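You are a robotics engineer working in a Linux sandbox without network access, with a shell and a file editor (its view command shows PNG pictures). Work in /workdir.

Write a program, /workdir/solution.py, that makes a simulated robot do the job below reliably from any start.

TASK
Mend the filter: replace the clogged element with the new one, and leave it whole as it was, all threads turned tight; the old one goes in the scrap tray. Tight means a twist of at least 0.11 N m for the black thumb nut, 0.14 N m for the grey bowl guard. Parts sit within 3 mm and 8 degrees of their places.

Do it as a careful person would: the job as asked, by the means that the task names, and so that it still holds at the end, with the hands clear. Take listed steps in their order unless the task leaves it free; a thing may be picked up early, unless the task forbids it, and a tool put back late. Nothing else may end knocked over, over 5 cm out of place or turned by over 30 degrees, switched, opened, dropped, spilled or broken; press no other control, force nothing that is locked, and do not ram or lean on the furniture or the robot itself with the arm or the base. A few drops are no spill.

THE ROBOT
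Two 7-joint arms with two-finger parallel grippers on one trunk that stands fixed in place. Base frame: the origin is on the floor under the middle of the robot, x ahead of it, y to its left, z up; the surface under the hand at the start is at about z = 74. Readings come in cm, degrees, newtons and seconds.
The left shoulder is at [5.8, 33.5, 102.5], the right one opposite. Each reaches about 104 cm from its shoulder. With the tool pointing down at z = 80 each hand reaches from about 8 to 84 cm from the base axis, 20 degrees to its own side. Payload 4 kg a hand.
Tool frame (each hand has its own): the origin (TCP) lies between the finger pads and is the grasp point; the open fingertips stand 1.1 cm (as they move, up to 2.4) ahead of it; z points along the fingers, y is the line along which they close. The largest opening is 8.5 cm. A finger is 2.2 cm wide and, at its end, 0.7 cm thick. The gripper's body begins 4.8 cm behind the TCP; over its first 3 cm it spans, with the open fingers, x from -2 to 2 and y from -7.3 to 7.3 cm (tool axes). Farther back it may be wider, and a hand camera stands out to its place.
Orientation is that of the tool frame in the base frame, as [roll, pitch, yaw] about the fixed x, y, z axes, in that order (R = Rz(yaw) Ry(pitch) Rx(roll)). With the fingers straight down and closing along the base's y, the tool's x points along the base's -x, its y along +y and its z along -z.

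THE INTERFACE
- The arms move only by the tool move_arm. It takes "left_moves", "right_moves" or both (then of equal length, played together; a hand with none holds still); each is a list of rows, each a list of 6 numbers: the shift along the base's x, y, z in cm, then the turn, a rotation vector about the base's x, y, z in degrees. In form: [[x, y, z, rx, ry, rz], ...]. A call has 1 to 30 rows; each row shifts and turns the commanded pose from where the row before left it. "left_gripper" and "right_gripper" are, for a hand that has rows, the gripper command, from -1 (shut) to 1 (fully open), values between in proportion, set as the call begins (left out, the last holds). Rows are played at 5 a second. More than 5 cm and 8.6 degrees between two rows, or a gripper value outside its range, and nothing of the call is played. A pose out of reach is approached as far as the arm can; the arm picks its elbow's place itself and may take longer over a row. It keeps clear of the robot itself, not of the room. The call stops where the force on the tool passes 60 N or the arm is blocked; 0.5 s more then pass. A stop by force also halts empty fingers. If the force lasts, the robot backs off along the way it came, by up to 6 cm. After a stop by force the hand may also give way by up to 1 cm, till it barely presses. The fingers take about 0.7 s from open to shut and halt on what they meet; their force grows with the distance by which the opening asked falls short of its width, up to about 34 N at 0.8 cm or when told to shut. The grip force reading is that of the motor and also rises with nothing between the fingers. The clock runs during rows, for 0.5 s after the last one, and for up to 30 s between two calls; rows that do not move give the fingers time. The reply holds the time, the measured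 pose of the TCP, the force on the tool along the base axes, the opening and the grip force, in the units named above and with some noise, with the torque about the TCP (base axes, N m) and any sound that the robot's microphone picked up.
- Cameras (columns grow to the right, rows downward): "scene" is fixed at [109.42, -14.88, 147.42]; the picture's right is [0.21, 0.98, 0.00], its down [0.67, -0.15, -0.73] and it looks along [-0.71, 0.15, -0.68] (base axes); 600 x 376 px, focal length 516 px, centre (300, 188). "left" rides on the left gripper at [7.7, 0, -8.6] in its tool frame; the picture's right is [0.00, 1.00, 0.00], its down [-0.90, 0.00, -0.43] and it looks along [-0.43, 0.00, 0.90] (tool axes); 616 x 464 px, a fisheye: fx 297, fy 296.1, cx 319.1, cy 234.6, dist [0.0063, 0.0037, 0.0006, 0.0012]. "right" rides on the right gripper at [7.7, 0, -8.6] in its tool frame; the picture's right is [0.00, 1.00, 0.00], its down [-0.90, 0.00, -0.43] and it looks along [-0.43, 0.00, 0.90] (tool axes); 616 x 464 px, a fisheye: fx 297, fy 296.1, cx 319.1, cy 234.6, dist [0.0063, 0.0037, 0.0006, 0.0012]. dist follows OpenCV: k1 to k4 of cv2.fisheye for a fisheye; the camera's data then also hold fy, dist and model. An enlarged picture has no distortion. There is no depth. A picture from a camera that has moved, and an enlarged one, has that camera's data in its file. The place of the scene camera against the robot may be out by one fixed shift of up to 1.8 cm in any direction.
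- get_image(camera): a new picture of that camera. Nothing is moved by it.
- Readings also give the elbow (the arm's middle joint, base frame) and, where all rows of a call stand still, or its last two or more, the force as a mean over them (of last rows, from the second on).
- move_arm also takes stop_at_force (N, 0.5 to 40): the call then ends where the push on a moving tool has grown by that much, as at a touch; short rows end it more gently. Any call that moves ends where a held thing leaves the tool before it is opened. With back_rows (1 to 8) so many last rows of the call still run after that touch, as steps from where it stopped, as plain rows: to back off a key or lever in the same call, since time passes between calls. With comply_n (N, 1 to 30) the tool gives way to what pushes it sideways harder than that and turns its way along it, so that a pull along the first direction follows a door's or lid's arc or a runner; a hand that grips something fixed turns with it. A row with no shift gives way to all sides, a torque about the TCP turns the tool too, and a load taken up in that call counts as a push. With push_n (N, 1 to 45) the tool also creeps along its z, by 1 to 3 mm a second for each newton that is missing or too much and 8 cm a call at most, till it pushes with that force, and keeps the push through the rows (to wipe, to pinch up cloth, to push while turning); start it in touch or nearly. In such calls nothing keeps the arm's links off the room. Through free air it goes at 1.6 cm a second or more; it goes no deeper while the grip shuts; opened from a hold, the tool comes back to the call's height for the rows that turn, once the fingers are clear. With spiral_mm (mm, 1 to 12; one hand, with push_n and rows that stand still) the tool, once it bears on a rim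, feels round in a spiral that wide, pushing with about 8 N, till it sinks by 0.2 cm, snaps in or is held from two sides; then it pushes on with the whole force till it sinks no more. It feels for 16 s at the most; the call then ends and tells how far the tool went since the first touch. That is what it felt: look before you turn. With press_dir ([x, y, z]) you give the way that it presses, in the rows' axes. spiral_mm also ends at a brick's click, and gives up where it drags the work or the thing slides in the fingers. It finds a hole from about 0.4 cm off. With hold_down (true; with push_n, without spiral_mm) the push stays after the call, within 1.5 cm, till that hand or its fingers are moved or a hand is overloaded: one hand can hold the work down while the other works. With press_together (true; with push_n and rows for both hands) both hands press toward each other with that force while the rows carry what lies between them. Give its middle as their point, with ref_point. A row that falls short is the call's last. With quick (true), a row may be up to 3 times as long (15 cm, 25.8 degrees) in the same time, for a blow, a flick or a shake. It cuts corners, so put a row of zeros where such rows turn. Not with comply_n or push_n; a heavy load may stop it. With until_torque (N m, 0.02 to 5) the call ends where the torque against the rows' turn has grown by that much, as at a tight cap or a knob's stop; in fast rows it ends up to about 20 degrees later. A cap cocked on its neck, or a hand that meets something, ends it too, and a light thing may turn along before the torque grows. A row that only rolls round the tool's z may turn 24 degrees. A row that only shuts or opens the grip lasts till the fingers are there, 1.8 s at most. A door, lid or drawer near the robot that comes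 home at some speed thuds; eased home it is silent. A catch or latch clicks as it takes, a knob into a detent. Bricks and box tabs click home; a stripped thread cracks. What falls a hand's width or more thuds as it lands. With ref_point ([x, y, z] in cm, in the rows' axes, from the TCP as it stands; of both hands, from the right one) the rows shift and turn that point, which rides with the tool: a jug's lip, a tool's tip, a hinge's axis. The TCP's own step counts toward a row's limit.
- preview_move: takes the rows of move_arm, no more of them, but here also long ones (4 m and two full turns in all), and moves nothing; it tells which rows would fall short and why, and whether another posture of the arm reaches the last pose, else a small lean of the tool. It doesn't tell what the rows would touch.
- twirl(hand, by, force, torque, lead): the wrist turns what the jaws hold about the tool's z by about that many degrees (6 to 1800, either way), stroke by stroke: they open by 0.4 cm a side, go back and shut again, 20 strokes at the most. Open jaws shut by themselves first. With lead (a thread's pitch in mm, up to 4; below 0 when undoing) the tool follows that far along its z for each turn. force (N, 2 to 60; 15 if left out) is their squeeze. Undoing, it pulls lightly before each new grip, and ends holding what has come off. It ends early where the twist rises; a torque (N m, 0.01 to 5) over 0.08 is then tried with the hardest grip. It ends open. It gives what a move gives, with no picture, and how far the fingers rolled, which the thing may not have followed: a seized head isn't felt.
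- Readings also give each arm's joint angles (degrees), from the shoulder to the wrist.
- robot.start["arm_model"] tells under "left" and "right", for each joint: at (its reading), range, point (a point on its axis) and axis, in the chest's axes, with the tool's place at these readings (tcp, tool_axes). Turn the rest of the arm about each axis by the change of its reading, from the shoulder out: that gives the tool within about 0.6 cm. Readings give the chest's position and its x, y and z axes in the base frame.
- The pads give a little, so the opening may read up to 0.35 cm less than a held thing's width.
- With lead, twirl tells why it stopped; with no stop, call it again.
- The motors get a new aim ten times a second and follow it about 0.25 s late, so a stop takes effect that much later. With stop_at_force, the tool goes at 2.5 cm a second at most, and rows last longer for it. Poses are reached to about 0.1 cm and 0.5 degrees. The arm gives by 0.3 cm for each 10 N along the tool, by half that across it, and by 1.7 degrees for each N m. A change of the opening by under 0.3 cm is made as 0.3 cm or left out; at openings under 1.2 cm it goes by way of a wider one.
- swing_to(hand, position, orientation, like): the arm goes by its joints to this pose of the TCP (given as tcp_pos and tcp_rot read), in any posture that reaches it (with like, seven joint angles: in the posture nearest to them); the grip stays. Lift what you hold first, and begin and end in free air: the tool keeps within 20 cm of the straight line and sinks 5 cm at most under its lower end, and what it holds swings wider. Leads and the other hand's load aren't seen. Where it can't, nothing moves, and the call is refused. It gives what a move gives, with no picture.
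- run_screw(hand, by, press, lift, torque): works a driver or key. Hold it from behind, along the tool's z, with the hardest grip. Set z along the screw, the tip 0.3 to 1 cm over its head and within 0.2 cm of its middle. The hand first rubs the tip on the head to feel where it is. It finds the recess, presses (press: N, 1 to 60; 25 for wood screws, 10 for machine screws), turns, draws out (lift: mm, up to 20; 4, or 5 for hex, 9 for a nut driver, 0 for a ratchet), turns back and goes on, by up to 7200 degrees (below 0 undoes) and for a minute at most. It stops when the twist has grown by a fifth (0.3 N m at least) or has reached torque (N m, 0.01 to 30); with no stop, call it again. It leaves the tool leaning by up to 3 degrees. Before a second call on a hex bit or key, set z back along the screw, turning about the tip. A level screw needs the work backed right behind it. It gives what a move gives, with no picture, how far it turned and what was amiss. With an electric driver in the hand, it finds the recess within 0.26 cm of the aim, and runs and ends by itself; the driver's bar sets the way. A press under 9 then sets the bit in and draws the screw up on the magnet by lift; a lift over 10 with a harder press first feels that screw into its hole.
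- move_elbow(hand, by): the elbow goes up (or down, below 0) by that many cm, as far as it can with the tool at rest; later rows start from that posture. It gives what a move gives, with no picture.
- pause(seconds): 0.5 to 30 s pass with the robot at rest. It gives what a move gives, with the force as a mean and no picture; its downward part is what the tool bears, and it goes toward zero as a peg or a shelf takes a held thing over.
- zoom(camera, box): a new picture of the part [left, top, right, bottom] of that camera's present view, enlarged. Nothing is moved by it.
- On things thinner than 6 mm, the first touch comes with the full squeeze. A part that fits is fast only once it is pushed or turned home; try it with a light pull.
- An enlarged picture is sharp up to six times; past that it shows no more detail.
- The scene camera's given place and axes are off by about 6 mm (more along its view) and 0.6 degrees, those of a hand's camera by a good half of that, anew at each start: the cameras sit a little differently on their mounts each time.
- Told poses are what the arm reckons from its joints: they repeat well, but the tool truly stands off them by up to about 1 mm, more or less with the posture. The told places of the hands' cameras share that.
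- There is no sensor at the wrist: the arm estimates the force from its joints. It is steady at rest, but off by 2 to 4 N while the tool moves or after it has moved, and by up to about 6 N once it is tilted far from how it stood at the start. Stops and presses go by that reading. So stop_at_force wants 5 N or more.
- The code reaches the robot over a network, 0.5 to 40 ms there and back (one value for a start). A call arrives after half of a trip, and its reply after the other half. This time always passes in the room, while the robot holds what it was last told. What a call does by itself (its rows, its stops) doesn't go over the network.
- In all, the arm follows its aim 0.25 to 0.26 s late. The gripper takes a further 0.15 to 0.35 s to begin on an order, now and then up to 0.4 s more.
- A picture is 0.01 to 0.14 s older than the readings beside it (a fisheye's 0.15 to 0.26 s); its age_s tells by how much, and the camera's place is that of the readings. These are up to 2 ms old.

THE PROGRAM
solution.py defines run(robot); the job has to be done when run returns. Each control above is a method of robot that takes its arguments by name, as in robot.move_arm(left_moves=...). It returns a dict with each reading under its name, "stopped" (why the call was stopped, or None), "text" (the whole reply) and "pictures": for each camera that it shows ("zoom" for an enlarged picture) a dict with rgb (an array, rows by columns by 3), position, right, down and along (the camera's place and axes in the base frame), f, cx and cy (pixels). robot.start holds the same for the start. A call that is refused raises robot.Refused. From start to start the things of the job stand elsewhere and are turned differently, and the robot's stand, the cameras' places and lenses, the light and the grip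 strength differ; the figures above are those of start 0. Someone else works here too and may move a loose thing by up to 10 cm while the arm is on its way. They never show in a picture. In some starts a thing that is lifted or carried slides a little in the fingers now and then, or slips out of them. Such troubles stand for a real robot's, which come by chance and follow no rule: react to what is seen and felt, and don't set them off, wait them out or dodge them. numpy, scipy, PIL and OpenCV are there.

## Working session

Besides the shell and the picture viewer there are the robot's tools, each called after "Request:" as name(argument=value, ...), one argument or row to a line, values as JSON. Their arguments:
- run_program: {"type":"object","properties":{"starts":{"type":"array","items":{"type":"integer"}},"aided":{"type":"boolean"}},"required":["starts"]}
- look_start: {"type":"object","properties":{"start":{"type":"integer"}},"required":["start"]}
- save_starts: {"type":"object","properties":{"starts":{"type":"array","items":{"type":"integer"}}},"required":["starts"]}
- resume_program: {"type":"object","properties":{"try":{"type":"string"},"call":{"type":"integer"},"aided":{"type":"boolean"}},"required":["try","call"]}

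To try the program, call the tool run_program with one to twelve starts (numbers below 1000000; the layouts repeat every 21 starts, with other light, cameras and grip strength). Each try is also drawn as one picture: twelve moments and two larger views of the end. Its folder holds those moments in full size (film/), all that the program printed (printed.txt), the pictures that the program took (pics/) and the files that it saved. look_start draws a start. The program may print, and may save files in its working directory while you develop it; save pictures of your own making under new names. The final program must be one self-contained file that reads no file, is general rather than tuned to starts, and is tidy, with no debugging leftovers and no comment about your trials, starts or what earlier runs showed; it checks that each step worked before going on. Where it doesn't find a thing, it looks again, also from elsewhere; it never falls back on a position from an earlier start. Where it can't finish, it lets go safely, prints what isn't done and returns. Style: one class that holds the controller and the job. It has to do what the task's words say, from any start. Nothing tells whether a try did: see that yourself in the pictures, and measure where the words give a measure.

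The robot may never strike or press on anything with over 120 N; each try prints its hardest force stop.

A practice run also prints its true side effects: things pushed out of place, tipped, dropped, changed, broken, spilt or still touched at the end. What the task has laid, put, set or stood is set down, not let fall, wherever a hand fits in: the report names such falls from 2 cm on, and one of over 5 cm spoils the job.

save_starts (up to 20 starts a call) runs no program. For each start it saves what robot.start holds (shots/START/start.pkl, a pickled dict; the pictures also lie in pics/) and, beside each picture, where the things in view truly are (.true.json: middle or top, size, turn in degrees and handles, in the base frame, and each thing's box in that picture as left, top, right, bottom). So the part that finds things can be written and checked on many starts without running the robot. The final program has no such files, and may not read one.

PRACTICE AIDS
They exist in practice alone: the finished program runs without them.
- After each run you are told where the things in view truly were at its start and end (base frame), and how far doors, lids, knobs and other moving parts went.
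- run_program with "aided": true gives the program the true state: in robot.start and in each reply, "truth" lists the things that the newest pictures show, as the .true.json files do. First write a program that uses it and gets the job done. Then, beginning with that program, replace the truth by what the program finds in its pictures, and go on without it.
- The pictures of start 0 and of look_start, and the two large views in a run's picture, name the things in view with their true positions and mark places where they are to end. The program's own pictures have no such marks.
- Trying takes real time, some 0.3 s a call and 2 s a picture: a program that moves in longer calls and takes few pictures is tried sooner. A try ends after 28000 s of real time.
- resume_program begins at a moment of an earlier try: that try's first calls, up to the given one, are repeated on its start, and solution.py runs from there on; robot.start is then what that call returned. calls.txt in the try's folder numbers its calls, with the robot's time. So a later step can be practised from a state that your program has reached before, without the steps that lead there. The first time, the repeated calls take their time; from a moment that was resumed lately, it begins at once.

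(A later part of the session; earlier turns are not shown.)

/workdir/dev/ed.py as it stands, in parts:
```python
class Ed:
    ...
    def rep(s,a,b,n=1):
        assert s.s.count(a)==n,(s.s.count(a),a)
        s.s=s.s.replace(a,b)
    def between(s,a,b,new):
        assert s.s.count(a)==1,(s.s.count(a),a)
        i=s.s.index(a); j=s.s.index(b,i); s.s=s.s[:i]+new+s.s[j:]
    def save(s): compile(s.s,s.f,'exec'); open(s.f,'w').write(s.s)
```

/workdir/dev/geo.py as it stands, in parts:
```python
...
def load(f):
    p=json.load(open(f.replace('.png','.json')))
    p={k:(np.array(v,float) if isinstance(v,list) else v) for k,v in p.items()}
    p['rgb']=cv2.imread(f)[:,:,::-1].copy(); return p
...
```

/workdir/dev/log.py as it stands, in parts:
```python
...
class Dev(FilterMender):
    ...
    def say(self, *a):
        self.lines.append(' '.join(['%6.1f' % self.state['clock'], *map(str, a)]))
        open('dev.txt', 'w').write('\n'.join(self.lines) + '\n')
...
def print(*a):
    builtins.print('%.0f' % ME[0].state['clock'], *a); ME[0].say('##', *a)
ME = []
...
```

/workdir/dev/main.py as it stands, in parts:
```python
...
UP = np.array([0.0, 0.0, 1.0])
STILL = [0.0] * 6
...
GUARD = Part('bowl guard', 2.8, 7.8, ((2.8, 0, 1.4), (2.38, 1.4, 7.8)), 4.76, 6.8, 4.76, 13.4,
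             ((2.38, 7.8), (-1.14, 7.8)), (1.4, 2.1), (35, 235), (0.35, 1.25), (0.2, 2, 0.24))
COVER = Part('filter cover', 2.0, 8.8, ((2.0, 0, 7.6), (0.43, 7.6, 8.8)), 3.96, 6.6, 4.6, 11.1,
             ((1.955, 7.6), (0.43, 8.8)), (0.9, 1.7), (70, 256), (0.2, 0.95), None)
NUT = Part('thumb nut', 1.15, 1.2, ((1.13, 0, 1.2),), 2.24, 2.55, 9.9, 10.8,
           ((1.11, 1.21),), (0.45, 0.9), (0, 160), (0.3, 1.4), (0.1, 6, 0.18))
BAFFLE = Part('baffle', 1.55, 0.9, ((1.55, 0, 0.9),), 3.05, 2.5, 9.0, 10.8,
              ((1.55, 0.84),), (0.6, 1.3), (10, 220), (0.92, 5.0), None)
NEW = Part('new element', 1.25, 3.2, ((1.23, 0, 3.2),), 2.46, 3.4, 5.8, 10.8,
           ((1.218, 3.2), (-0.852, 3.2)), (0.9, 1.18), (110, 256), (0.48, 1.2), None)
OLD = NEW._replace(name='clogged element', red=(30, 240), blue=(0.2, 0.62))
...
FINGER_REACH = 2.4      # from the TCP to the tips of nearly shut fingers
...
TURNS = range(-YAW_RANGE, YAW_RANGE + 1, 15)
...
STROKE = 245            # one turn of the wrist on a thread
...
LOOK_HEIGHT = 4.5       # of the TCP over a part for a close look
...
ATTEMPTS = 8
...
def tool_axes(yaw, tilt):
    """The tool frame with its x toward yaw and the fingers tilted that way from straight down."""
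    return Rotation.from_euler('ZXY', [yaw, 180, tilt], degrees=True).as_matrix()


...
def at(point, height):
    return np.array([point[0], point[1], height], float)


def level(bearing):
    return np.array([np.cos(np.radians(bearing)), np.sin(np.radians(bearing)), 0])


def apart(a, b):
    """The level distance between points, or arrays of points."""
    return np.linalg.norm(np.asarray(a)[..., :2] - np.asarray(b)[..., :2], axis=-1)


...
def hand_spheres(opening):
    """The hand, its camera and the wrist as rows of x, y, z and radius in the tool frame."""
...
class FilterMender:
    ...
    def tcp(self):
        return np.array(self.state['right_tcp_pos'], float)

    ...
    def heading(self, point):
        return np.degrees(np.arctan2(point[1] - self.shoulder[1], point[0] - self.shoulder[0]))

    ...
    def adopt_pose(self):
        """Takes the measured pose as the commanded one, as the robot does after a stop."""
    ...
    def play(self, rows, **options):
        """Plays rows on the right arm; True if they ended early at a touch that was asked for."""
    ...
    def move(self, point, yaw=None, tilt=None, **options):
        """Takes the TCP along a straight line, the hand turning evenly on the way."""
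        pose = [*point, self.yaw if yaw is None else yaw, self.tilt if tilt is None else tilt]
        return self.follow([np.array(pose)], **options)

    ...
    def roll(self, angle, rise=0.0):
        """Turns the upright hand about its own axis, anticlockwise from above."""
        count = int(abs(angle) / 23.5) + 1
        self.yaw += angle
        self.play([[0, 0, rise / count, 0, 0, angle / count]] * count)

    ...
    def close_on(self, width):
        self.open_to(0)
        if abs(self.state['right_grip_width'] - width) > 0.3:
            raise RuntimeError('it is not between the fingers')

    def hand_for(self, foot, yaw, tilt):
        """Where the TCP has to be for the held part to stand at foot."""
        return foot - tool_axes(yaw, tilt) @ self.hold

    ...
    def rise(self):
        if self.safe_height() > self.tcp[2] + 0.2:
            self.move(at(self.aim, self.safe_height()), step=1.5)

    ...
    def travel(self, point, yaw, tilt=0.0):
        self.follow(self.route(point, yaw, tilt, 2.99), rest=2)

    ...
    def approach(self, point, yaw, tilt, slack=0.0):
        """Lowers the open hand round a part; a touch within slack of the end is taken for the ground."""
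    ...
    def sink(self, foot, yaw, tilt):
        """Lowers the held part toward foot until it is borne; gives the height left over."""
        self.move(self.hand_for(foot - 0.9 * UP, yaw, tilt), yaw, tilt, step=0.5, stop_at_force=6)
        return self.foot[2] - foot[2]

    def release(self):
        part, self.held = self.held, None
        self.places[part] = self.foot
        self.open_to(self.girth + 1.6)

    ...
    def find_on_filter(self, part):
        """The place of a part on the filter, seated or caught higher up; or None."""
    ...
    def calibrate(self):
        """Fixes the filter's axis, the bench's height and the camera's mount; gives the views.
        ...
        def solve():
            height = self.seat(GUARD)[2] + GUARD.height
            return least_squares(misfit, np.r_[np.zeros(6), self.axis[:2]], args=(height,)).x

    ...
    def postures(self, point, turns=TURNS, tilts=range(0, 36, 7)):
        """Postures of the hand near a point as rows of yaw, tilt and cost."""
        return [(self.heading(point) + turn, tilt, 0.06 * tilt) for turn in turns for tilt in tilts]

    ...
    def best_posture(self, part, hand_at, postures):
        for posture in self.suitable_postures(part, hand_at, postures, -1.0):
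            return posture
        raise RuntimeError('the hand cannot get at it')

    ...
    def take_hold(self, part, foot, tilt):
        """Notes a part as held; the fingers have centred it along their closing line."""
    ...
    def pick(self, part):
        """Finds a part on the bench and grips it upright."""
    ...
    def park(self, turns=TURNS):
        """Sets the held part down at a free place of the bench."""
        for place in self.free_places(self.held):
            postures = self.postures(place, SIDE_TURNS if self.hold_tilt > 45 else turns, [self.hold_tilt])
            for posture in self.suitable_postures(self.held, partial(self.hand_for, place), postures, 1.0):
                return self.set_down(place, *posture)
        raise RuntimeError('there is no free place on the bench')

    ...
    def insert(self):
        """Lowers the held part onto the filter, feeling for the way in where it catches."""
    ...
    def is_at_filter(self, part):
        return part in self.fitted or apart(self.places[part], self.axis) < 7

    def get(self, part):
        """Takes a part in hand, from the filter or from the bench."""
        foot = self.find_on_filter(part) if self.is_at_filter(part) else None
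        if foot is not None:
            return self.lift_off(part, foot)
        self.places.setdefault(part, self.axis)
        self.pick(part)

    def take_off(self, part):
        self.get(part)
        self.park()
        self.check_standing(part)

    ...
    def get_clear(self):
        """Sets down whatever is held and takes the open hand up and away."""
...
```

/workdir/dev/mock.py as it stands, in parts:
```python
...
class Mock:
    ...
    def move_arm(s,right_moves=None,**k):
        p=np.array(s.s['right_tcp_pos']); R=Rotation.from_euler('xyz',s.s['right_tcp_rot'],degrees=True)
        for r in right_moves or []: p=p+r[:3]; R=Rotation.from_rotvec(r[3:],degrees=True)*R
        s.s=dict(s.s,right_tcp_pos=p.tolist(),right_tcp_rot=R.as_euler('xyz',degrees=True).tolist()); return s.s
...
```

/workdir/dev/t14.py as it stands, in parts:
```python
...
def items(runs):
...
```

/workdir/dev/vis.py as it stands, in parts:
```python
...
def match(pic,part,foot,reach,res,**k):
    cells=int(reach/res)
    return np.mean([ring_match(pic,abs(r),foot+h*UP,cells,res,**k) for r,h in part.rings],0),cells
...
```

```bash
cd /workdir && cat dev/log.py dev/x3.py dev/x4.py dev/ed.py dev/show.sh dev/pick.py; ls runs | tail -40; head -30 runs/024_start29/printed.txt
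```

```text
# ---------------- development only ----------------
import json, time
np.set_printoptions(precision=2, suppress=True, linewidth=200)
class Spy:
    def __init__(self, robot): self._r = robot; self.last = robot.start
    def __getattr__(self, n):
        f = getattr(self._r, n)
        if n in ('start', 'Refused'): return f
        def g(**k):
            self.last = f(**k); return self.last
        return g
class Dev(FilterMender):
    LOG = []
    def say(self, *a):
        self.lines.append(' '.join(['%6.1f' % self.state['clock'], *map(str, a)]))
        open('dev.txt', 'w').write('\n'.join(self.lines) + '\n')
    def __init__(self, robot):
        self.lines = []; self.pics = []
        super().__init__(Spy(robot))
    def picture(self, *a):
        pic = super().picture(*a)
        self.truth = self.robot.last.get('truth')
        self.pics.append({k: (v.tolist() if hasattr(v, 'tolist') else v) for k, v in pic.items() if k != 'rgb'} | dict(clock=self.state['clock'], tcp=self.tcp.tolist(), rot=self.state['right_tcp_rot'], truth=self.truth))
        json.dump(self.pics, open('pics.json', 'w'))
        return pic
    def play(self, rows, **k):
        try:
            return super().play(rows, **k)
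        finally:
            s = self.state
            if s['stopped'] or 'push_n' in k:
                self.say('   stop', self.tcp, s['right_force'], s['right_grip_width'], (s['stopped'] or '').split('): ')[-1][:40], {a: b for a, b in s.items() if not a.startswith(('left', 'right', 'chest', 'text', 'truth', 'pictures', 'clock', 'stopped')) and 'times;' not in a} or '')
def _wrap(name):
    f = getattr(FilterMender, name)
    def g(self, *a, **k):
        sh = lambda x: x.name if isinstance(x, Part) else '..' if isinstance(x, list) else 'f' if callable(x) or isinstance(x, (dict, range)) else np.hstack(x) if isinstance(x, tuple) else round(x, 2) if isinstance(x, float) else x
        t = time.process_time()
        try:
            r = f(self, *a, **k)
        except Exception as e:
            self.say(name, *map(sh, a), 'RAISED', repr(e)); raise
        extra = ''
        if name == 'calibrate': extra = (self.axis, self.lens['position'], np.degrees(self.lens_turn))
        if name == 'find_on_filter' and r is not None: extra = ('gap', r - self.seat(a[0]))
        if name == 'take_hold': extra = (self.hold, self.state['right_grip_width'], self.state['right_finger_force'])
        if name == 'inspect': extra = (np.array(self.scores), [(t['centre'], t['tilt'], t['yaw']) for t in self.truth or [] if a[0].name in t['name']])
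        if name in ('sink', 'turn_over'): extra = np.int32(self.state['right_joint angles'])
        if name == 'find_tray': extra = self.tray
        if name == 'tighten': extra = (self.tcp, self.state.get('fingers rolled'), self.state.get('strokes'))
        self.say(name, *map(sh, a), '->', sh(r), extra, '' if time.process_time() - t < 3 else 'cpu %.0f' % (time.process_time() - t))
        return r
    setattr(Dev, name, g)
for _n in 'find_filter calibrate measure find_on_filter spot find_tray take_hold sink unscrew tighten release spot_lying inspect turn_over best_posture'.split():
    if hasattr(FilterMender, _n): _wrap(_n)
def _can(self, *a):
    r = FilterMender.can_travel(self, *a)
    if not r: self.say('   cannot', a[0], round(a[1] - self.heading(a[0])), a[2], self.robot.last['text'][28:130])
    return r
Dev.can_travel = _can
import builtins
def print(*a):
    builtins.print('%.0f' % ME[0].state['clock'], *a); ME[0].say('##', *a)
ME = []
def run(robot):
    ME.append(Dev(robot)); ME[0].run()
class X(Dev):
    due = None; count = 0
    def take_hold(self, *a):
        super().take_hold(*a)
        if not hasattr(self, 'rng'): self.rng = np.random.default_rng(int(abs(self.axis[0] * 1e4))); self.dropped = set()
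        key = (a[0], self.stepname)
        self.due = None
        if key not in self.dropped and self.rng.random() < (0.6 if a[0] is not GUARD else self.stepname == 'put_on'):
            self.due = self.state['clock'] + self.rng.uniform(1.0, 4.0)
        self.dropped.add(key)
    def persist(self, step, part):
        self.stepname = step.__name__; self.say('=== STEP', step.__name__, part.name)
        return super().persist(step, part)
    def play(self, rows, **k):
        if self.held and self.due and not k and self.state['clock'] + 0.2 * len(rows) > self.due:
            n = max(0, int((self.due - self.state['clock']) / 0.2) - 2); self.due = None
            if n: super().play(rows[:n])
            part, self.held = self.held, None
            super().play(rows[n:n + 2], right_gripper=float(np.clip((self.girth + 0.8) / 4.25 - 1, -1, 1)))
            self.adopt_pose()
            self.places[part] = at(self.foot, self.bench)
            self.say('!!! DROP', part.name, self.foot - self.axis)
            super().play([STILL], right_gripper=-1)
            raise RuntimeError('dropped on purpose')
        return super().play(rows, **k)
    lost = 0
    def search(self, part):
        if self.lost >= 2: raise RuntimeError('lost')
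        try: r = super().search(part); self.lost = 0; return r
        except RuntimeError: self.lost += 1; raise
def run(robot):
    ME.append(X(robot)); ME[0].run()
class X(Dev):
    def play(self, rows, **k):
        n=len(rows); aim=self.aim+np.array(rows)[:,:3].sum(0)
        try: return super().play(rows, **k)
        except RuntimeError as e: builtins.print('ERR', e)
        finally: builtins.print('%.1f'%self.state['clock'], n, aim, self.tcp, self.state['right_tcp_rot'], self.state['right_joint angles'], [ (a,b) for a,b in self.state.items() if not a.startswith(('left','right_','chest','text','truth','pictures','clock'))])
    def run(self):
        builtins.print(self.shoulder, self.tcp, self.yaw, self.state['right_joint angles'])
        self.survey()
def run(robot):
    ME.append(X(robot)); ME[0].run()
class Ed:
    def __init__(s, f='/workdir/dev/main.py'): s.f=f; s.s=open(f).read()
    def rep(s,a,b,n=1):
        assert s.s.count(a)==n,(s.s.count(a),a)
        s.s=s.s.replace(a,b)
    def between(s,a,b,new):
        assert s.s.count(a)==1,(s.s.count(a),a)
        i=s.s.index(a); j=s.s.index(b,i); s.s=s.s[:i]+new+s.s[j:]
    def save(s): compile(s.s,s.f,'exec'); open(s.f,'w').write(s.s)
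#!/bin/bash
# show.sh run from_pattern
sed -n "/$2/,\$p" runs/$1/dev.txt | grep -v -e 'release' -e 'the force on the tool' | sed 's/array//g; s/  */ /g; s/bowl //; s/thumb //; s/filter //; s/ element//' | cut -c1-${3:-190}
import sys; sys.path.insert(0,'/workdir/dev')
from ds import pics; from mont import mont
# pick.py cols width run:t,t,t ...
out=[]
for a in sys.argv[3:]:
    run,ts=a.split(':'); P=pics('/workdir/runs/'+run)
    out+=[min(P,key=lambda p:abs(p['clock']-float(t)))['file'] for t in ts.split(',')]
mont(out,'/workdir/pics/m.png',int(sys.argv[1]),int(sys.argv[2]))
018_start6
018_start8
018_start9
019_start1
019_start17
019_start19
019_start2
019_start3
019_start6
019_start7
019_start8
020_start1
020_start17
020_start2
020_start7
021_start0
022_start21
022_start22
022_start23
022_start24
022_start25
022_start26
022_start27
022_start28
022_start29
022_start30
023_start29
023_start31
023_start32
023_start33
023_start34
023_start35
023_start36
023_start37
023_start38
023_start39
023_start40
023_start41
024_start29
024_start34
[  6.39 -32.64 102.48] [ 39.93 -22.85 111.38] 179.89999999999998 [131.3, -27.4, 82.8, 89.8, 27.2, 93.5, 132.3]
4.9 7 [ 46. -11. 108.] [ 45.99 -10.98 107.96] [-179.8, 9.9, 175.2] [162.2, -28.9, 102.5, 86.2, 37.2, 83.2, 115.0] [('stopped', None), ("right joints allow a turn about the tool's z of", [300.0, -80.0])]
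ERR the hand does not get to its place
6.7 6 [ 48.  -1. 108.] [ 47.42  -4.42 108.01] [179.6, 10.0, 174.6] [175.2, -40.3, 96.6, 77.0, 49.9, 93.0, 103.6] [('stopped', None), ('right hand out of reach, approached as far as the arm can', 'row 3 (row 3: joint 1 at its end (1 is at the shoulder); short by 0.9 cm and 0.0 degrees)'), ("right joints allow a turn about the tool's z of", [280.0, -70.0])]
ERR the hand does not get to its place
7.8 8 [65.44 -8.24 95.  ] [ 49.02  -4.79 107.04] [179.7, 9.4, 173.1] [175.4, -44.6, 93.7, 75.5, 54.3, 95.7, 101.7] [('stopped', None), ('right hand out of reach, approached as far as the arm can', 'row 1 (row 1: joint 1 at its end (1 is at the shoulder); short by 0.9 cm and 1.0 degrees)'), ("right joints allow a turn about the tool's z of", [280.0, -70.0])]
ERR the hand does not get to its place
8.9 10 [65.44 -8.24 94.  ] [ 53.08  -5.75 103.74] [179.8, 9.4, 169.2] [175.4, -50.3, 94.2, 73.7, 59.9, 95.5, 100.0] [('stopped', None), ('right hand out of reach, approached as far as the arm can', 'row 3 (row 3: joint 1 at its end (1 is at the shoulder); short by 2.6 cm and 2.0 degrees)'), ("right joints allow a turn about the tool's z of", [270.0, -70.0])]
ERR the hand does not get to its place
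9.8 16 [65.44 -8.24 90.5 ] [ 53.31  -5.89 103.64] [179.8, 9.4, 167.6] [175.5, -50.3, 94.6, 73.4, 59.9, 95.4, 98.9] [('stopped', None), ('right hand out of reach, approached as far as the arm can', 'row 1 (row 1: joint 1 at its end (1 is at the shoulder); short by 1.0 cm and 6.0 degrees)'), ("right joints allow a turn about the tool's z of", [270.0, -80.0])]
ERR the hand does not get to its place
10.8 28 [65.44 -8.24 94.  ] [ 53.52  -5.96 103.54] [179.3, 9.2, 166.1] [175.3, -50.4, 94.8, 73.2, 59.8, 95.2, 97.8] [('stopped', None), ('right hand out of reach, approached as far as the arm can', 'row 1 (row 1: joint 1 at its end (1 is at the shoulder); short by 0.5 cm and 6.0 degrees)'), ("right joints allow a turn about the tool's z of", [270.0, -80.0])]
ERR the hand does not get to its place
12.5 40 [65.44 -8.24 90.5 ] [ 53.72  -6.2  103.51] [179.1, 9.6, 163.0] [175.2, -50.8, 94.2, 73.4, 60.8, 95.7, 94.6] [('stopped', None), ('right hand out of reach, approached as far as the arm can', 'row 1 (row 1: joint 1 at its end (1 is at the shoulder); short by 0.3 cm and 5.0 degrees)'), ("right joints allow a turn about the tool's z of", [270.0, -80.0])]
14.4 1 [ 53.72  -6.2  103.51] [ 53.73  -6.21 103.52] [179.1, 9.6, 162.7] [175.2, -50.8, 94.3, 73.3, 60.8, 95.7, 94.3] [('stopped', None), ("right joints allow a turn about the tool's z of", [270.0, -80.0])]
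ERR the hand does not get to its place
15.4 6 [ 65.86  -7.77 103.51] [ 53.71  -6.44 103.45] [179.8, 9.4, 162.8] [175.5, -50.9, 94.6, 72.9, 60.7, 96.4, 94.6] [('stopped', None), ('right hand out of reach, approached as far as the arm can', 'row 2 (row 2: joint 1 at its end (1 is at the shoulder); short by 2.5 cm and 0.0 degrees)'), ("right joints allow a turn about the tool's z of", [270.0, -80.0])]
ERR the hand does not get to its place
26.5 69 [65.86 -7.77 86.89] [61.99 -7.63 92.76] [179.3, 9.2, 161.8] [175.4, -65.5, 95.1, 69.4, 74.3, 92.1, 97.8] [('stopped', None), ("right joints allow a turn about the tool's z of", [0.0, 0.0])]
Traceback (most recent call last):
  File "solution.py", line 1101, in run
    ME.append(X(robot)); ME[0].run()
                         ~~~~~~~~~^^
  File "solution.py", line 1099, in run
    self.survey()
    ~~~~~~~~~~~^^
```

```bash
cd /workdir && ls shots | tr '\n' ' '; python3 - <<'E'
import pickle,glob
for f in sorted(glob.glob('shots/*/start.pkl'),key=lambda s:int(s.split('/')[1])):
    d=pickle.load(open(f,'rb'))
    print(f.split('/')[1], d['right_tcp_pos'], d['right_joint angles'], d['right_elbow'],'|', d['left_tcp_pos'], d['left_joint angles'])
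print(d['arm_model']['right']); print(d['arm_model']['left'])
E
head -3 runs/024_start34/printed.txt | cut -c1-300
```

```text
0 1 10 11 12 13 14 15 16 17 18 19 2 20 3 4 5 6 7 8 9 0 [44.83, -10.26, 111.01] [11.7, 21.3, -29.0, 71.1, 10.1, 90.1, 141.0] [20.83, -30.6, 141.82] | [42.02, 18.59, 106.52] [-19.8, 18.7, -56.5, 89.3, 15.7, 80.5, 142.1]
1 [42.83, -16.7, 107.36] [0.2, 15.3, -31.2, 85.9, 8.0, 81.0, 148.2] [16.8, -33.59, 143.19] | [41.81, 19.25, 112.2] [8.8, 10.1, -15.0, 81.7, 2.6, 88.4, 156.4]
2 [40.68, -21.44, 112.37] [-35.9, 21.1, -78.1, 83.3, 20.7, 92.0, 139.4] [17.19, -42.41, 142.0] | [42.73, 16.85, 106.1] [-18.6, 23.0, -61.6, 87.6, 20.3, 81.6, 136.0]
3 [35.74, -11.74, 115.75] [34.5, 7.1, -1.0, 78.4, 0.1, 94.4, 144.5] [10.61, -30.48, 144.2] | [50.01, 21.23, 105.52] [-19.1, 30.3, -57.4, 78.3, 25.2, 84.8, 143.1]
4 [41.52, -19.8, 115.28] [-18.1, 14.3, -51.6, 75.9, 11.2, 94.9, 148.3] [15.2, -36.8, 143.39] | [42.89, 16.49, 107.37] [-15.8, 21.5, -57.5, 85.2, 18.1, 83.2, 138.0]
5 [47.61, -26.27, 106.92] [-26.9, 23.4, -54.2, 82.8, 19.0, 83.4, 152.7] [20.1, -41.1, 141.3] | [42.86, 16.69, 107.37] [-3.7, 16.2, -36.8, 85.8, 9.7, 81.2, 146.6]
6 [45.19, -30.15, 106.08] [-46.0, 32.6, -82.9, 88.9, 32.4, 87.1, 142.6] [20.6, -49.7, 138.31] | [44.85, 10.3, 106.94] [14.1, 21.1, -24.0, 78.1, 8.5, 82.5, 142.2]
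7 [43.11, -15.98, 110.49] [2.0, 15.3, -30.5, 80.0, 7.7, 86.7, 148.0] [16.81, -33.2, 143.12] | [43.43, 15.1, 105.41] [1.8, 17.9, -32.2, 86.6, 9.4, 78.4, 145.3]
8 [48.15, -25.2, 105.27] [-23.8, 24.2, -51.5, 84.1, 19.0, 80.7, 151.8] [21.09, -40.5, 141.09] | [42.86, 16.7, 110.28] [-7.5, 16.6, -42.9, 81.0, 11.2, 86.6, 145.1]
9 [43.58, -14.41, 113.85] [5.0, 17.0, -30.9, 71.8, 8.7, 93.5, 145.9] [18.01, -32.6, 142.81] | [41.98, 18.87, 107.59] [-8.3, 14.0, -38.0, 88.1, 8.7, 81.0, 149.7]
10 [41.62, -19.6, 110.25] [-24.5, 17.6, -61.3, 84.6, 15.4, 86.8, 143.5] [16.82, -38.82, 142.81] | [41.32, 20.18, 112.1] [-10.5, 11.3, -37.9, 82.6, 6.9, 88.4, 152.9]
11 [41.95, -18.79, 110.37] [-26.3, 22.4, -70.6, 83.2, 21.2, 89.1, 136.7] [19.49, -40.7, 141.62] | [42.48, 17.53, 108.28] [6.8, 12.9, -20.6, 85.9, 4.8, 82.1, 152.7]
12 [35.83, -11.43, 114.87] [34.8, 7.4, -1.1, 79.6, 0.1, 92.9, 144.2] [10.8, -30.31, 144.2] | [41.96, 18.78, 107.8] [-12.2, 14.9, -43.9, 87.8, 10.4, 81.5, 147.7]
13 [39.88, -22.97, 115.87] [-17.7, 8.2, -40.5, 79.1, 5.4, 94.7, 157.9] [11.1, -35.41, 144.19] | [45.13, 8.77, 110.79] [18.3, 21.8, -21.3, 69.5, 7.7, 90.0, 141.9]
14 [41.44, -19.93, 109.38] [-12.8, 12.6, -41.5, 86.8, 8.3, 83.7, 151.1] [14.4, -35.6, 143.61] | [40.8, 21.2, 115.74] [3.1, 8.1, -18.6, 77.7, 2.6, 94.4, 158.8]
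15 [44.49, -11.45, 109.21] [10.7, 19.9, -27.3, 75.9, 9.0, 86.3, 142.8] [19.91, -31.0, 142.11] | [39.32, 23.75, 115.79] [0.8, 5.0, -16.4, 81.0, 1.6, 94.2, 163.0]
16 [40.56, -21.64, 112.45] [-16.0, 10.0, -41.5, 83.7, 6.6, 88.9, 154.7] [12.39, -35.61, 144.01] | [44.3, 12.16, 108.56] [9.7, 19.3, -27.3, 78.0, 8.7, 84.8, 143.5]
17 [38.91, -24.5, 114.43] [-47.7, 21.9, -90.0, 83.3, 22.1, 96.1, 140.2] [15.31, -45.0, 141.8] | [45.74, 4.95, 115.92] [31.7, 25.3, -6.5, 53.3, 2.8, 101.5, 143.0]
18 [42.02, -18.74, 112.68] [-9.1, 13.4, -40.0, 79.6, 8.5, 90.0, 150.0] [15.13, -35.2, 143.5] | [43.53, 14.88, 111.63] [-3.0, 18.4, -41.5, 76.2, 12.0, 89.7, 142.9]
19 [43.23, -15.56, 105.44] [-5.5, 19.1, -42.3, 87.2, 13.0, 78.7, 142.4] [19.18, -35.01, 142.4] | [35.76, 11.42, 114.59] [30.3, 7.6, -6.4, 80.0, 0.7, 92.6, 143.6]
20 [47.17, -27.02, 107.64] [-36.4, 30.6, -74.5, 82.6, 29.4, 88.6, 143.4] [22.21, -46.19, 138.99] | [43.05, 16.14, 114.82] [6.0, 14.5, -25.4, 72.4, 6.2, 94.4, 149.8]
{'at': [-36.36, 30.61, -74.48, 82.56, 29.43, 88.59, 143.4], 'range': [[-175.0, 175.0], [-126.0, 126.0], [-175.0, 175.0], [2.0, 145.0], [-175.0, 175.0], [-117.0, 117.0], [-175.0, 175.0]], 'point': [[6.0, -33.0, -12.84], [5.68, -33.43, 0.0], [13.93, -40.3, 18.11], [22.23, -46.2, 36.53], [38.65, -33.35, 36.35], [47.15, -27.03, 36.1], [47.16, -27.02, 19.35]], 'axis': [[0.0, 0.0, 1.0], [0.5929, 0.8053, 0.0], [-0.41, 0.3019, -0.8607], [-0.5091, 0.7072, 0.4906], [-0.8035, -0.5949, 0.0236], [-0.5951, 0.8037, -0.0007], [-0.0012, -0.0001, 1.0]], 'slides': [False, False, False, False, False, False, False], 'tcp': [47.18, -27.02, 5.15], 'tool_axes': [[-1.0, 0.0014, -0.0012], [0.0014, 1.0, 0.0001], [0.0012, 0.0001, -1.0]]}
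{'at': [6.01, 14.55, -25.43, 72.37, 6.2, 94.42, 149.82], 'range': [[-175.0, 175.0], [-126.0, 126.0], [-175.0, 175.0], [2.0, 145.0], [-175.0, 175.0], [-117.0, 117.0], [-175.0, 175.0]], 'point': [[6.0, 33.0, -12.84], [6.06, 33.53, 0.0], [11.38, 33.62, 20.36], [16.31, 32.52, 40.8], [33.94, 21.51, 42.47], [43.06, 16.17, 43.28], [43.04, 16.16, 26.54]], 'axis': [[0.0, 0.0, -1.0], [0.1046, 0.9945, 0.0], [0.2498, -0.0263, 0.9679], [0.5078, 0.8547, -0.1079], [0.8614, -0.5021, 0.077], [0.5036, 0.8639, -0.0001], [-0.0002, 0.0, -1.0]], 'slides': [False, False, False, False, False, False, False], 'tcp': [43.04, 16.16, 12.33], 'tool_axes': [[-1.0, 0.001, 0.0002], [0.001, 1.0, 0.0], [-0.0002, 0.0, -1.0]]}
[  6.42 -32.66 102.49] [ 39.77 -23.1  111.37] 180.0 [130.2, -27.0, 82.5, 90.2, 26.8, 93.2, 132.9]
5.0 7 [ 46. -11. 108.] [ 46.02 -10.95 108.02] [179.9, 10.1, 175.0] [162.1, -28.5, 102.8, 86.3, 36.8, 82.7, 115.2] [('stopped', None), ("right joints allow a turn about the tool's z of", [300.0, -80.0])]
ERR the hand does not get to its place
```

Request:
save_starts(
  starts=[21,22,23,24,25,26,27,28,29,30,31,32,33,34,35,36,37,38,39,40],
)

```text
shots/21: start.pkl, pics/000_scene.true.json, pics/000_right.true.json, pics/000_left.true.json
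shots/22: start.pkl, pics/000_scene.true.json, pics/000_right.true.json, pics/000_left.true.json
shots/23: start.pkl, pics/000_scene.true.json, pics/000_right.true.json, pics/000_left.true.json
shots/24: start.pkl, pics/000_scene.true.json, pics/000_right.true.json, pics/000_left.true.json
shots/25: start.pkl, pics/000_scene.true.json, pics/000_right.true.json, pics/000_left.true.json
shots/26: start.pkl, pics/000_scene.true.json, pics/000_right.true.json, pics/000_left.true.json
shots/27: start.pkl, pics/000_scene.true.json, pics/000_right.true.json, pics/000_left.true.json
shots/28: start.pkl, pics/000_scene.true.json, pics/000_right.true.json, pics/000_left.true.json
shots/29: start.pkl, pics/000_scene.true.json, pics/000_right.true.json, pics/000_left.true.json
shots/30: start.pkl, pics/000_scene.true.json, pics/000_right.true.json, pics/000_left.true.json
shots/31: start.pkl, pics/000_scene.true.json, pics/000_right.true.json, pics/000_left.true.json
shots/32: start.pkl, pics/000_scene.true.json, pics/000_right.true.json, pics/000_left.true.json
shots/33: start.pkl, pics/000_scene.true.json, pics/000_right.true.json, pics/000_left.true.json
shots/34: start.pkl, pics/000_scene.true.json, pics/000_right.true.json, pics/000_left.true.json
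shots/35: start.pkl, pics/000_scene.true.json, pics/000_right.true.json, pics/000_left.true.json
shots/36: start.pkl, pics/000_scene.true.json, pics/000_right.true.json, pics/000_left.true.json
shots/37: start.pkl, pics/000_scene.true.json, pics/000_right.true.json, pics/000_left.true.json
shots/38: start.pkl, pics/000_scene.true.json, pics/000_right.true.json, pics/000_left.true.json
shots/39: start.pkl, pics/000_scene.true.json, pics/000_right.true.json, pics/000_left.true.json
shots/40: start.pkl, pics/000_scene.true.json, pics/000_right.true.json, pics/000_left.true.json
```

```bash
cd /workdir && python3 - <<'E'
import pickle,glob
for f in sorted(glob.glob('shots/*/start.pkl'),key=lambda s:int(s.split('/')[1]))[21:]:
    d=pickle.load(open(f,'rb'))
    print(f.split('/')[1], d['right_tcp_pos'], d['right_joint angles'], d['right_elbow'],'|', d['left_tcp_pos'], d['left_joint angles'], d['left_elbow'])
E
for r in runs/022_* runs/023_*; do echo $r $(grep -h '^ *[0-9.]* sink' $r/dev.txt | head -1 | cut -c1-170); done
```

```text
21 [43.16, -15.84, 113.91] [-1.0, 16.3, -36.4, 73.5, 9.6, 93.2, 146.3] [17.4, -33.9, 143.01] | [41.15, 20.54, 112.41] [-2.9, 9.6, -27.2, 82.7, 4.4, 88.7, 155.9] [12.7, 33.99, 143.99]
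22 [42.69, -16.98, 112.52] [-4.0, 15.0, -37.4, 77.7, 9.0, 90.2, 147.8] [16.51, -34.39, 143.18] | [49.16, 23.1, 107.01] [-22.9, 28.3, -59.0, 78.6, 24.1, 86.2, 145.6] [23.6, 41.4, 139.8]
23 [48.91, -23.65, 106.32] [-16.8, 23.4, -44.0, 80.7, 16.1, 82.4, 153.1] [21.39, -38.38, 141.31] | [43.14, 15.96, 111.09] [0.2, 15.9, -33.5, 78.7, 8.7, 88.1, 146.9] [17.2, 33.61, 143.02]
24 [41.73, -19.33, 114.74] [-10.8, 13.0, -41.7, 76.5, 8.6, 93.7, 150.4] [14.81, -35.39, 143.61] | [43.04, 16.21, 114.27] [5.7, 14.5, -25.5, 73.5, 6.2, 93.4, 149.8] [16.29, 32.61, 143.29]
25 [40.84, -21.2, 109.42] [-15.7, 11.1, -42.0, 88.3, 7.5, 83.4, 153.3] [13.2, -35.79, 143.9] | [43.57, 14.74, 113.63] [4.1, 16.8, -31.3, 72.5, 8.7, 93.0, 146.1] [17.91, 32.8, 142.92]
26 [47.53, -26.29, 105.94] [-34.1, 30.4, -70.8, 84.3, 28.7, 85.4, 143.5] [22.68, -45.38, 139.1] | [43.55, 14.85, 111.62] [3.0, 16.8, -32.2, 76.3, 8.9, 89.3, 145.9] [17.89, 33.01, 142.82]
27 [45.24, -30.14, 110.71] [-45.4, 34.2, -89.2, 81.4, 34.4, 96.6, 140.8] [21.4, -50.32, 137.7] | [44.23, 12.28, 111.35] [10.1, 18.8, -27.1, 73.5, 8.5, 89.7, 144.1] [19.19, 31.32, 142.41]
28 [43.22, -15.92, 109.37] [1.8, 15.8, -31.0, 81.6, 8.2, 84.8, 147.5] [17.08, -33.3, 143.11] | [43.64, 14.36, 106.53] [-2.5, 19.8, -40.8, 83.9, 12.9, 81.1, 141.4] [19.81, 34.31, 142.2]
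29 [39.93, -22.85, 111.38] [131.3, -27.4, 82.8, 89.8, 27.2, 93.5, 132.3] [19.21, -46.4, 140.1] | [36.59, 8.54, 114.58] [34.5, 10.8, -5.0, 76.1, 0.8, 93.1, 140.7] [12.8, 28.99, 143.79]
30 [43.47, -14.95, 112.46] [-1.3, 17.7, -38.8, 74.9, 11.0, 91.1, 144.1] [18.41, -34.01, 142.7] | [42.81, 16.63, 113.99] [-10.9, 18.2, -50.6, 74.1, 13.9, 93.9, 142.9] [18.3, 36.19, 142.59]
31 [41.07, -20.7, 113.92] [-21.1, 13.1, -52.2, 79.7, 10.4, 92.1, 150.0] [14.22, -37.01, 143.59] | [43.17, 15.85, 112.81] [-6.1, 17.8, -44.3, 75.3, 12.3, 91.7, 143.6] [18.2, 35.01, 142.7]
32 [49.42, -22.66, 106.04] [-21.6, 28.7, -57.5, 79.4, 24.0, 84.7, 145.2] [24.01, -41.0, 139.59] | [43.85, 13.91, 110.83] [1.0, 18.7, -37.3, 76.4, 11.3, 88.5, 142.9] [19.2, 33.4, 142.5]
33 [44.48, -11.55, 111.99] [12.5, 19.4, -25.1, 71.3, 8.1, 91.0, 143.9] [19.51, -30.58, 142.31] | [47.2, 26.92, 110.38] [-36.1, 31.4, -78.0, 78.0, 30.7, 94.1, 142.6] [22.59, 46.4, 138.71]
34 [39.77, -23.1, 111.37] [130.2, -27.0, 82.5, 90.2, 26.8, 93.2, 132.9] [18.8, -46.5, 140.21] | [44.33, 12.13, 110.0] [9.3, 19.3, -28.4, 75.5, 9.0, 87.3, 143.3] [19.59, 31.39, 142.29]
35 [43.1, -15.81, 109.45] [1.8, 15.9, -31.3, 81.3, 8.2, 85.2, 147.3] [17.2, -33.29, 143.01] | [43.62, 14.54, 107.01] [3.9, 17.6, -30.7, 83.6, 9.1, 81.2, 145.2] [18.51, 32.79, 142.69]
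36 [43.38, -15.24, 108.59] [-2.8, 18.0, -39.3, 81.9, 11.3, 84.0, 143.7] [18.49, -34.3, 142.62] | [46.55, 28.02, 109.11] [-25.2, 18.2, -44.9, 81.9, 12.8, 85.1, 160.7] [17.21, 38.99, 142.59]
37 [40.67, -21.46, 115.57] [-27.2, 14.0, -60.1, 77.4, 12.2, 95.3, 149.0] [14.21, -38.19, 143.42] | [43.77, 13.95, 110.22] [2.6, 18.3, -34.5, 77.5, 10.2, 87.3, 143.7] [18.89, 33.11, 142.51]
38 [43.09, -33.17, 110.0] [-52.9, 39.0, -100.1, 86.4, 39.0, 99.1, 137.3] [20.59, -54.51, 135.59] | [54.16, 4.5, 106.61] [22.8, 36.9, -17.7, 52.2, 10.6, 92.2, 143.3] [29.4, 23.81, 136.19]
39 [41.43, -19.97, 110.85] [-12.8, 12.3, -41.5, 84.4, 8.2, 86.4, 151.5] [14.2, -35.61, 143.69] | [43.79, 13.95, 112.65] [1.2, 18.7, -37.6, 73.1, 11.3, 91.9, 143.0] [19.09, 33.4, 142.49]
40 [40.76, -21.3, 109.35] [-23.0, 12.7, -51.8, 88.5, 10.0, 83.6, 150.8] [13.81, -37.1, 143.6] | [43.58, 14.6, 107.69] [5.1, 17.1, -28.7, 82.7, 8.2, 82.2, 146.0] [18.11, 32.5, 142.81]
runs/022_start21 109.8 sink [46. -0.96 74.03] -35.86 0 -> -0.01 [ 34 45 -10 92 11 42 -86]
runs/022_start22 136.7 sink [49.22 -4.22 74.02] 124.12 0 -> 0.02 [ 10 56 -47 89 47 55 51]
runs/022_start23 75.6 sink [ 51.95 -15.96 74.06] 155.83 0 -> -0.11 [-12 57 -60 93 54 63 92]
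runs/022_start24 115.5 sink [49.23 2.82 74.04] 159.98 0 -> -0.0 [ 14 62 -49 76 49 63 90]
runs/022_start25 78.2 sink [45.68 -0.8 74.07] 159.4 0 -> -0.13 [ 10 55 -54 89 50 61 81]
runs/022_start26 95.9 sink [52.74 -7.75 74.05] 148.66 0 -> 0.1 [ 0 57 -54 85 50 63 83]
runs/022_start27 74.7 sink [49.25 -4.27 74.01] 153.71 0 -> 0.05 [ 5 55 -52 88 49 61 82]
runs/022_start28 74.0 sink [52.81 -0.7 74.03] 155.07 0 -> -0.11 [ 10 59 -50 76 47 65 88]
runs/022_start29
runs/022_start30
runs/023_start29
runs/023_start31 74.7 sink [ 52. -15.99 73.99] 155.76 0 -> 0.03 [-11 56 -57 94 52 61 93]
runs/023_start32 76.5 sink [49.21 -4.27 74.01] 153.95 0 -> 0.0 [ 5 55 -51 88 47 60 84]
runs/023_start33 77.7 sink [ 62.25 -10.21 74.04] 157.54 0 -> 0.02 [ 0 65 -56 65 52 73 105]
runs/023_start34
runs/023_start35 78.2 sink [52.67 -0.77 73.98] 155.07 0 -> 0.05 [ 13 56 -42 76 39 62 92]
runs/023_start36 103.4 sink [49.26 2.76 74.04] 159.99 0 -> 0.0 [ 15 57 -48 78 44 63 89]
runs/023_start37 75.4 sink [52.74 -7.73 73.97] 148.7 0 -> 0.16 [ 0 57 -53 85 49 62 83]
runs/023_start38 75.9 sink [ 52.75 -14.93 74.02] 141.29 0 -> -0.06 [ -8 54 -53 92 48 59 81]
runs/023_start39 75.8 sink [45.71 -0.73 74.03] 159.47 0 -> 0.06 [ 10 55 -52 89 48 60 82]
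runs/023_start40 73.1 sink [ 52.07 -16.01 74.1 ] 155.72 0 -> -0.16 [-13 59 -63 94 57 64 89]
runs/023_start41 78.6 sink [49.23 -4.24 74.04] 153.77 0 -> 0.05 [ 5 56 -53 88 49 61 82]
```

```bash
cd /workdir && python3 - <<'E'
import re,glob,collections,numpy as np
W=collections.defaultdict(list)
for f in glob.glob('runs/02[0-3]*/dev.txt')+glob.glob('runs/019*/dev.txt'):
    for l in open(f):
        m=re.match(r' *[\d.]+ take_hold (.*?) \[.*\] (\S+) -> None \(array\(.*\), ([\d.]+), ([\d.]+)\)',l)
        if m: W[m[1]].append(float(m[3]))
for k,v in W.items():
    v=np.sort(v); print(k,len(v),v[:6],np.median(v),v[-6:])
E
grep -l "left the tool" runs/02[2-3]*/dev.txt | wc -l; grep -h "left the tool\|slipped" runs/02[2-3]*/dev.txt | cut -c1-200 | head -30
```

```text
bowl guard 44 [4.67 4.67 4.71 4.72 4.72 4.73] 4.76 [4.77 4.77 4.77 4.77 4.77 4.8 ]
filter cover 43 [3.92 3.93 3.93 3.93 3.95 3.95] 3.99 [4.   4.   4.01 4.01 4.01 4.01]
thumb nut 45 [2.2  2.23 2.24 2.24 2.24 2.24] 2.27 [2.28 2.29 2.29 2.29 2.51 2.51]
baffle 53 [2.99 2.99 3.   3.   3.   3.  ] 3.07 [3.09 3.09 3.09 3.09 3.09 3.09]
clogged element 27 [2.39 2.39 2.39 2.4  2.4  2.4 ] 2.47 [2.49 2.49 2.49 2.53 3.2  3.2 ]
new element 18 [2.43 2.43 2.44 2.44 2.44 2.44] 2.48 [2.48 2.48 2.48 2.49 2.49 2.49]
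1
  69.3    stop [65.72 -7.78 94.02] [-0.3, 0.8, 0.0] 3.67 the held thing left the tool; the comman 
  69.3 ## The bowl guard: it slipped out of the fingers.
```

```bash
cd /workdir && cp dev/main.py dev/main_024.py && python3 - <<'E'
import sys; sys.path.insert(0,'dev')
from ed import Ed
e=Ed()
# flipped shoulder
e.rep('''    def open_to(self, opening):
''','''    def untwist(self):
        """Swings the arm into its usual posture if its shoulder is turned the other way round."""
        joints = self.state['right_joint angles']
        if joints[1] < 0:
            self.state = self.robot.swing_to(
                hand='right', position=at(self.tcp, self.bench + 36).tolist(),
                orientation=self.state['right_tcp_rot'], like=[0, -joints[1], -40, *joints[3:]])
            self.adopt_pose()

    def open_to(self, opening):
''')
e.between('    def close_on(self, width):','    def hand_for(','''    def close_on(self, *widths):
        """Shuts the fingers and checks that they halt at one of these widths."""
        self.open_to(0)
        excess = self.state['right_grip_width'] - np.array(widths)
        if excess.min() > 0.15:
            self.note_bump()
        if not any((-0.3 < excess) & (excess < 0.15)):
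            raise RuntimeError('it is not between the fingers')

    def note_bump(self):
        self.bumps += [[*(self.tcp + self.axes @ tip[:3])[:2], 0.2, self.tcp[2] - self.bench]
                       for tip in hand_spheres(self.state['right_grip_width'])[[0, 4]]]

''')
e.rep('''                self.bumps += [[*(self.tcp + self.axes @ tip[:3])[:2], 0.2, self.tcp[2] - self.bench]
                               for tip in hand_spheres(self.state['right_grip_width'])[[0, 4]]]
                raise''','''                self.note_bump()
                raise''')
e.rep('''    def sink(self, foot, yaw, tilt):
        """Lowers the held part toward foot until it is borne; gives the height left over."""
        self.move(self.hand_for(foot - 0.9 * UP, yaw, tilt)''','''    def sink(self, foot, yaw, tilt, beyond):
        """Lowers the held part until it is borne, at most so far beyond foot; gives the height left over."""
        self.move(self.hand_for(foot - beyond * UP, yaw, tilt)''')
e.rep("gap = self.sink(rest, yaw, tilt)","gap = self.sink(rest, yaw, tilt, 0.9)")
e.between('''        gap = self.sink(place, yaw, tilt)
        if gap > 1.2:''','''        self.release()
        self.move(at(self.aim, max(''','''        gap = self.sink(place, yaw, tilt, 3)
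        if gap > 1.2:
            gap = self.sink(place, yaw, tilt, 3)
        if gap > -2.7:
            self.hold = self.hold - gap * UP @ self.axes
        if not -2.7 < gap < 1.2:
            self.room[apart(self.cells, place) < 4] = 0
            raise RuntimeError('it did not come to rest where it should')
''')
e.rep('''"""Sets the held part down at a place, by touch."""''','''"""Sets the held part down at a place, by touch, which also tells how far it juts from the fingers."""''')
# straighten
e.rep('''    def find_on_filter(self, part):
        """The place of a part on the filter, seated or caught higher up; or None."""
''','''    def see_on_filter(self, part):
        """The place of a part on the filter, seated or caught higher up; or None."""
''')
e.rep('''    def find_filter(self):
''','''    def find_on_filter(self, part):
        """Looks for a part on the filter, again after straightening it if it ought to be there."""
        distance = 0 if part in self.fitted else apart(self.places[part], self.axis)
        foot = self.see_on_filter(part) if distance < 7 else None
        if foot is None and distance < 3:
            with suppress(RuntimeError):
                self.straighten(part)
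                foot = self.see_on_filter(part)
        return foot

    def find_filter(self):
''')
e.rep('''    def unscrew(self, part, foot):
''','''    def straighten(self, part):
        """Pinches a part that may be cocked on the filter from two sides."""
        point = self.seat(part) + (part.grip + 0.2) * UP
        for turn in (45, -45):
            self.open_to(part.width + 3.2)
            self.travel(point + LOOK_HEIGHT * UP, self.heading(point) + turn)
            self.approach(point, self.yaw, 0)
            self.open_to(part.width - 0.5)
        self.open_to(part.width + 2)

    def turn_nut_round(self):
        """Takes the nut off the stem with the hand tilted one way and sets it down tilted the other way."""
        foot = self.seat(NUT)

        def hand_at(yaw, tilt):
            return foot + 1.3 * UP + (0.5 - FINGER_REACH) * tool_axes(yaw, tilt)[:, 2]

        yaw, tilt = self.best_posture(NUT, hand_at, self.postures(foot, TURNS, [-60]))
        self.open_to(NUT.width + 1.6)
        self.travel(hand_at(yaw, tilt) + 2.5 * UP, yaw, tilt)
        self.approach(hand_at(yaw, tilt), yaw, tilt, slack=0.5)
        self.close_on(NUT.width)
        if not self.is_loose():
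            raise RuntimeError('it is caught on its thread')
        self.take_hold(NUT, at(foot, self.tcp[2] - 0.75) - 1.2 * level(yaw), 65)
        self.park()

    def is_loose(self):
        """Whether a light pull lifts what the fingers grip; if not, the hand goes back."""
        before = self.tcp[2]
        self.play([[0, 0, 0.12, 0, 0, 0]] * 3 + [STILL] * 2)
        if self.tcp[2] - before > 0.22 and self.state['right_force'][2] > -3.5:
            return True
        self.play([[0, 0, -0.12, 0, 0, 0]] * 3)
        return False

    def unscrew(self, part, foot):
''')
e.between('''            if to_go < 0:
                before''','''            self.open_to(part.width + 1.2)
            self.roll(-STROKE)''','''            if to_go < 0 and self.is_loose():
                return
''')
e.rep('''        raise RuntimeError('it does not get tight')
''','''        if part is NUT:
            self.turn_nut_round()
        raise RuntimeError('it does not get tight, as when it is upside down')
''')
e.between('    def is_at_filter(self, part):','    def get(self, part):','')
e.rep("foot = self.find_on_filter(part) if self.is_at_filter(part) else None","foot = self.find_on_filter(part)",2)
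# turn_over widths
e.rep('''        width = part.width if abs(level(yaw) @ axis) > 0.5 else part.height
        self.open_to(width + 1.6)
''','''        widths = [part.width] if part.height > 5 else [part.width, part.height]
        self.open_to(max(widths) + 1.6)
''')
e.rep("        self.close_on(width)\n        if tilt < 0:","        self.close_on(*widths)\n        if tilt < 0:")
e.rep("if width == part.width else TURNS)","if abs(self.girth - part.width) < 0.3 else TURNS)")
# leniency
e.rep('''        if standing > max(lying, 0.66):''','''        if standing > max(lying, 0.66 - self.leniency):''')
e.rep("if lying > (0.7 if part.height > 5 else 0.8) else None","if lying + self.leniency > (0.7 if part.height > 5 else 0.8) else None")
e.rep('''        self.mistakes = []
        raise RuntimeError('it was not found')''','''        self.mistakes, self.leniency = [], min(self.leniency + 0.05, 0.1)
        raise RuntimeError('it was not found')''')
e.rep('''        self.places.pop(part, None)
        self.mistakes = []
''','''        self.places.pop(part, None)
        self.mistakes, self.leniency = [], 0.0
''')
e.rep('''        self.bumps = []  ''','''        self.leniency = 0.0         # by which a sighting may score less, once a search has failed
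        self.bumps = []  ''')
# survey
e.rep('''        views = self.find_filter() + self.calibrate()
''','''        self.untwist()
        views = self.find_filter() + self.calibrate()
''')
e.rep('''        shift, self.lens_turn, xy = np.split(solve(), [3, 6])
        self.lens['position'] = self.lens['position'] + shift
''','''        shift, turn, xy = np.split(solve(), [3, 6])
        self.lens['position'], self.lens_turn = self.lens['position'] + shift, self.lens_turn + turn
''')
e.rep('''        shift = (np.array([24, 33, self.bench + 42]) - self.state['left_tcp_pos']) / 12
        self.state = self.robot.move_arm(left_moves=[[*shift.tolist(), 0, 0, 5]] * 12)
        self.untwist()
''','''        self.untwist()
''')
e.rep('''    def untwist(self):
''','''    def stow_left_arm(self):
        shift = (np.array([24, 33, self.bench + 42]) - self.state['left_tcp_pos']) / 12
        self.state = self.robot.move_arm(left_moves=[[*shift.tolist(), 0, 0, 5]] * 12)

    def untwist(self):
''')
e.between('    def get_clear(self):','def run(robot):','''    def get_clear(self):
        """Sets down whatever is held and takes the open hand up and away."""
        if self.held:
            self.park()
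        if self.state['right_grip_width'] < 7.5:
            self.open_to(self.state['right_grip_width'] + 2)
        self.rise()

    def persist(self, task, step):
        """Tries a step until it works, getting clear after each failure; False if it never does."""
        for attempt in range(ATTEMPTS):
            try:
                if attempt:
                    self.get_clear()
                step()
                return True
            except (RuntimeError, self.robot.Refused) as trouble:
                print(f'Trying to {task}: {trouble}.')
        return False

    def run(self):
        steps = [('stow the left arm', self.stow_left_arm), ('survey the bench', self.survey)]
        steps += [(f'take off the {p.name}', partial(self.take_off, p)) for p in (GUARD, COVER, NUT, BAFFLE)]
        steps += [(f'scrap the {OLD.name}', partial(self.scrap, OLD))]
        steps += [(f'fit the {p.name}', partial(self.put_on, p)) for p in (NEW, BAFFLE, NUT, COVER, GUARD)]
        while steps and self.persist(*steps[0]):
            steps.pop(0)
        self.persist('get clear', self.get_clear)
        if steps:
            print('Not done:', ', '.join(task for task, _ in steps) + '.')
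        else:
            print('Done: the new element is in, the threads are tight, the old element is in the tray.')


''')
e.rep("ATTEMPTS = 8","ATTEMPTS = 10")
e.save()
E
python3 - <<'E'
import sys; sys.path.insert(0,'/workdir/dev')
from ed import Ed
e=Ed('/workdir/dev/x3.py')
e.between("    def persist(self, step, part):","    def play(","""    def persist(self, task, step):
        self.stepname = 'put_on' if task.startswith('fit') else task; self.say('=== STEP', task)
        return super().persist(task, step)
""")
e.save()
e=Ed('/workdir/dev/log.py')
e.rep("'find_filter calibrate measure find_on_filter","'untwist straighten turn_nut_round note_bump find_filter calibrate measure find_on_filter")
e.save()
E
cat > dev/x5.py <<'E'
class X(Dev):
    flipped = False
    def put_on(self, part):
        if part is NUT and not self.flipped:
            self.flipped = True
            self.pick(part); self.insert()
            self.say(self.find_on_filter(part))
            self.take_off(part) if False else None
            # turn it upside down on purpose
            foot = self.find_on_filter(part)
            seat = self.seat
            self.seat = lambda p: at(self.axis, foot[2]) if p is NUT else seat(p)
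            try: self.turn_nut_round()
            finally: del self.seat
        return super().put_on(part)
def run(robot):
    ME.append(X(robot)); ME[0].run()
E
cat dev/main.py dev/log.py dev/x5.py > solution.py; python3 -c "import solution"
```

```text
(no output)
```

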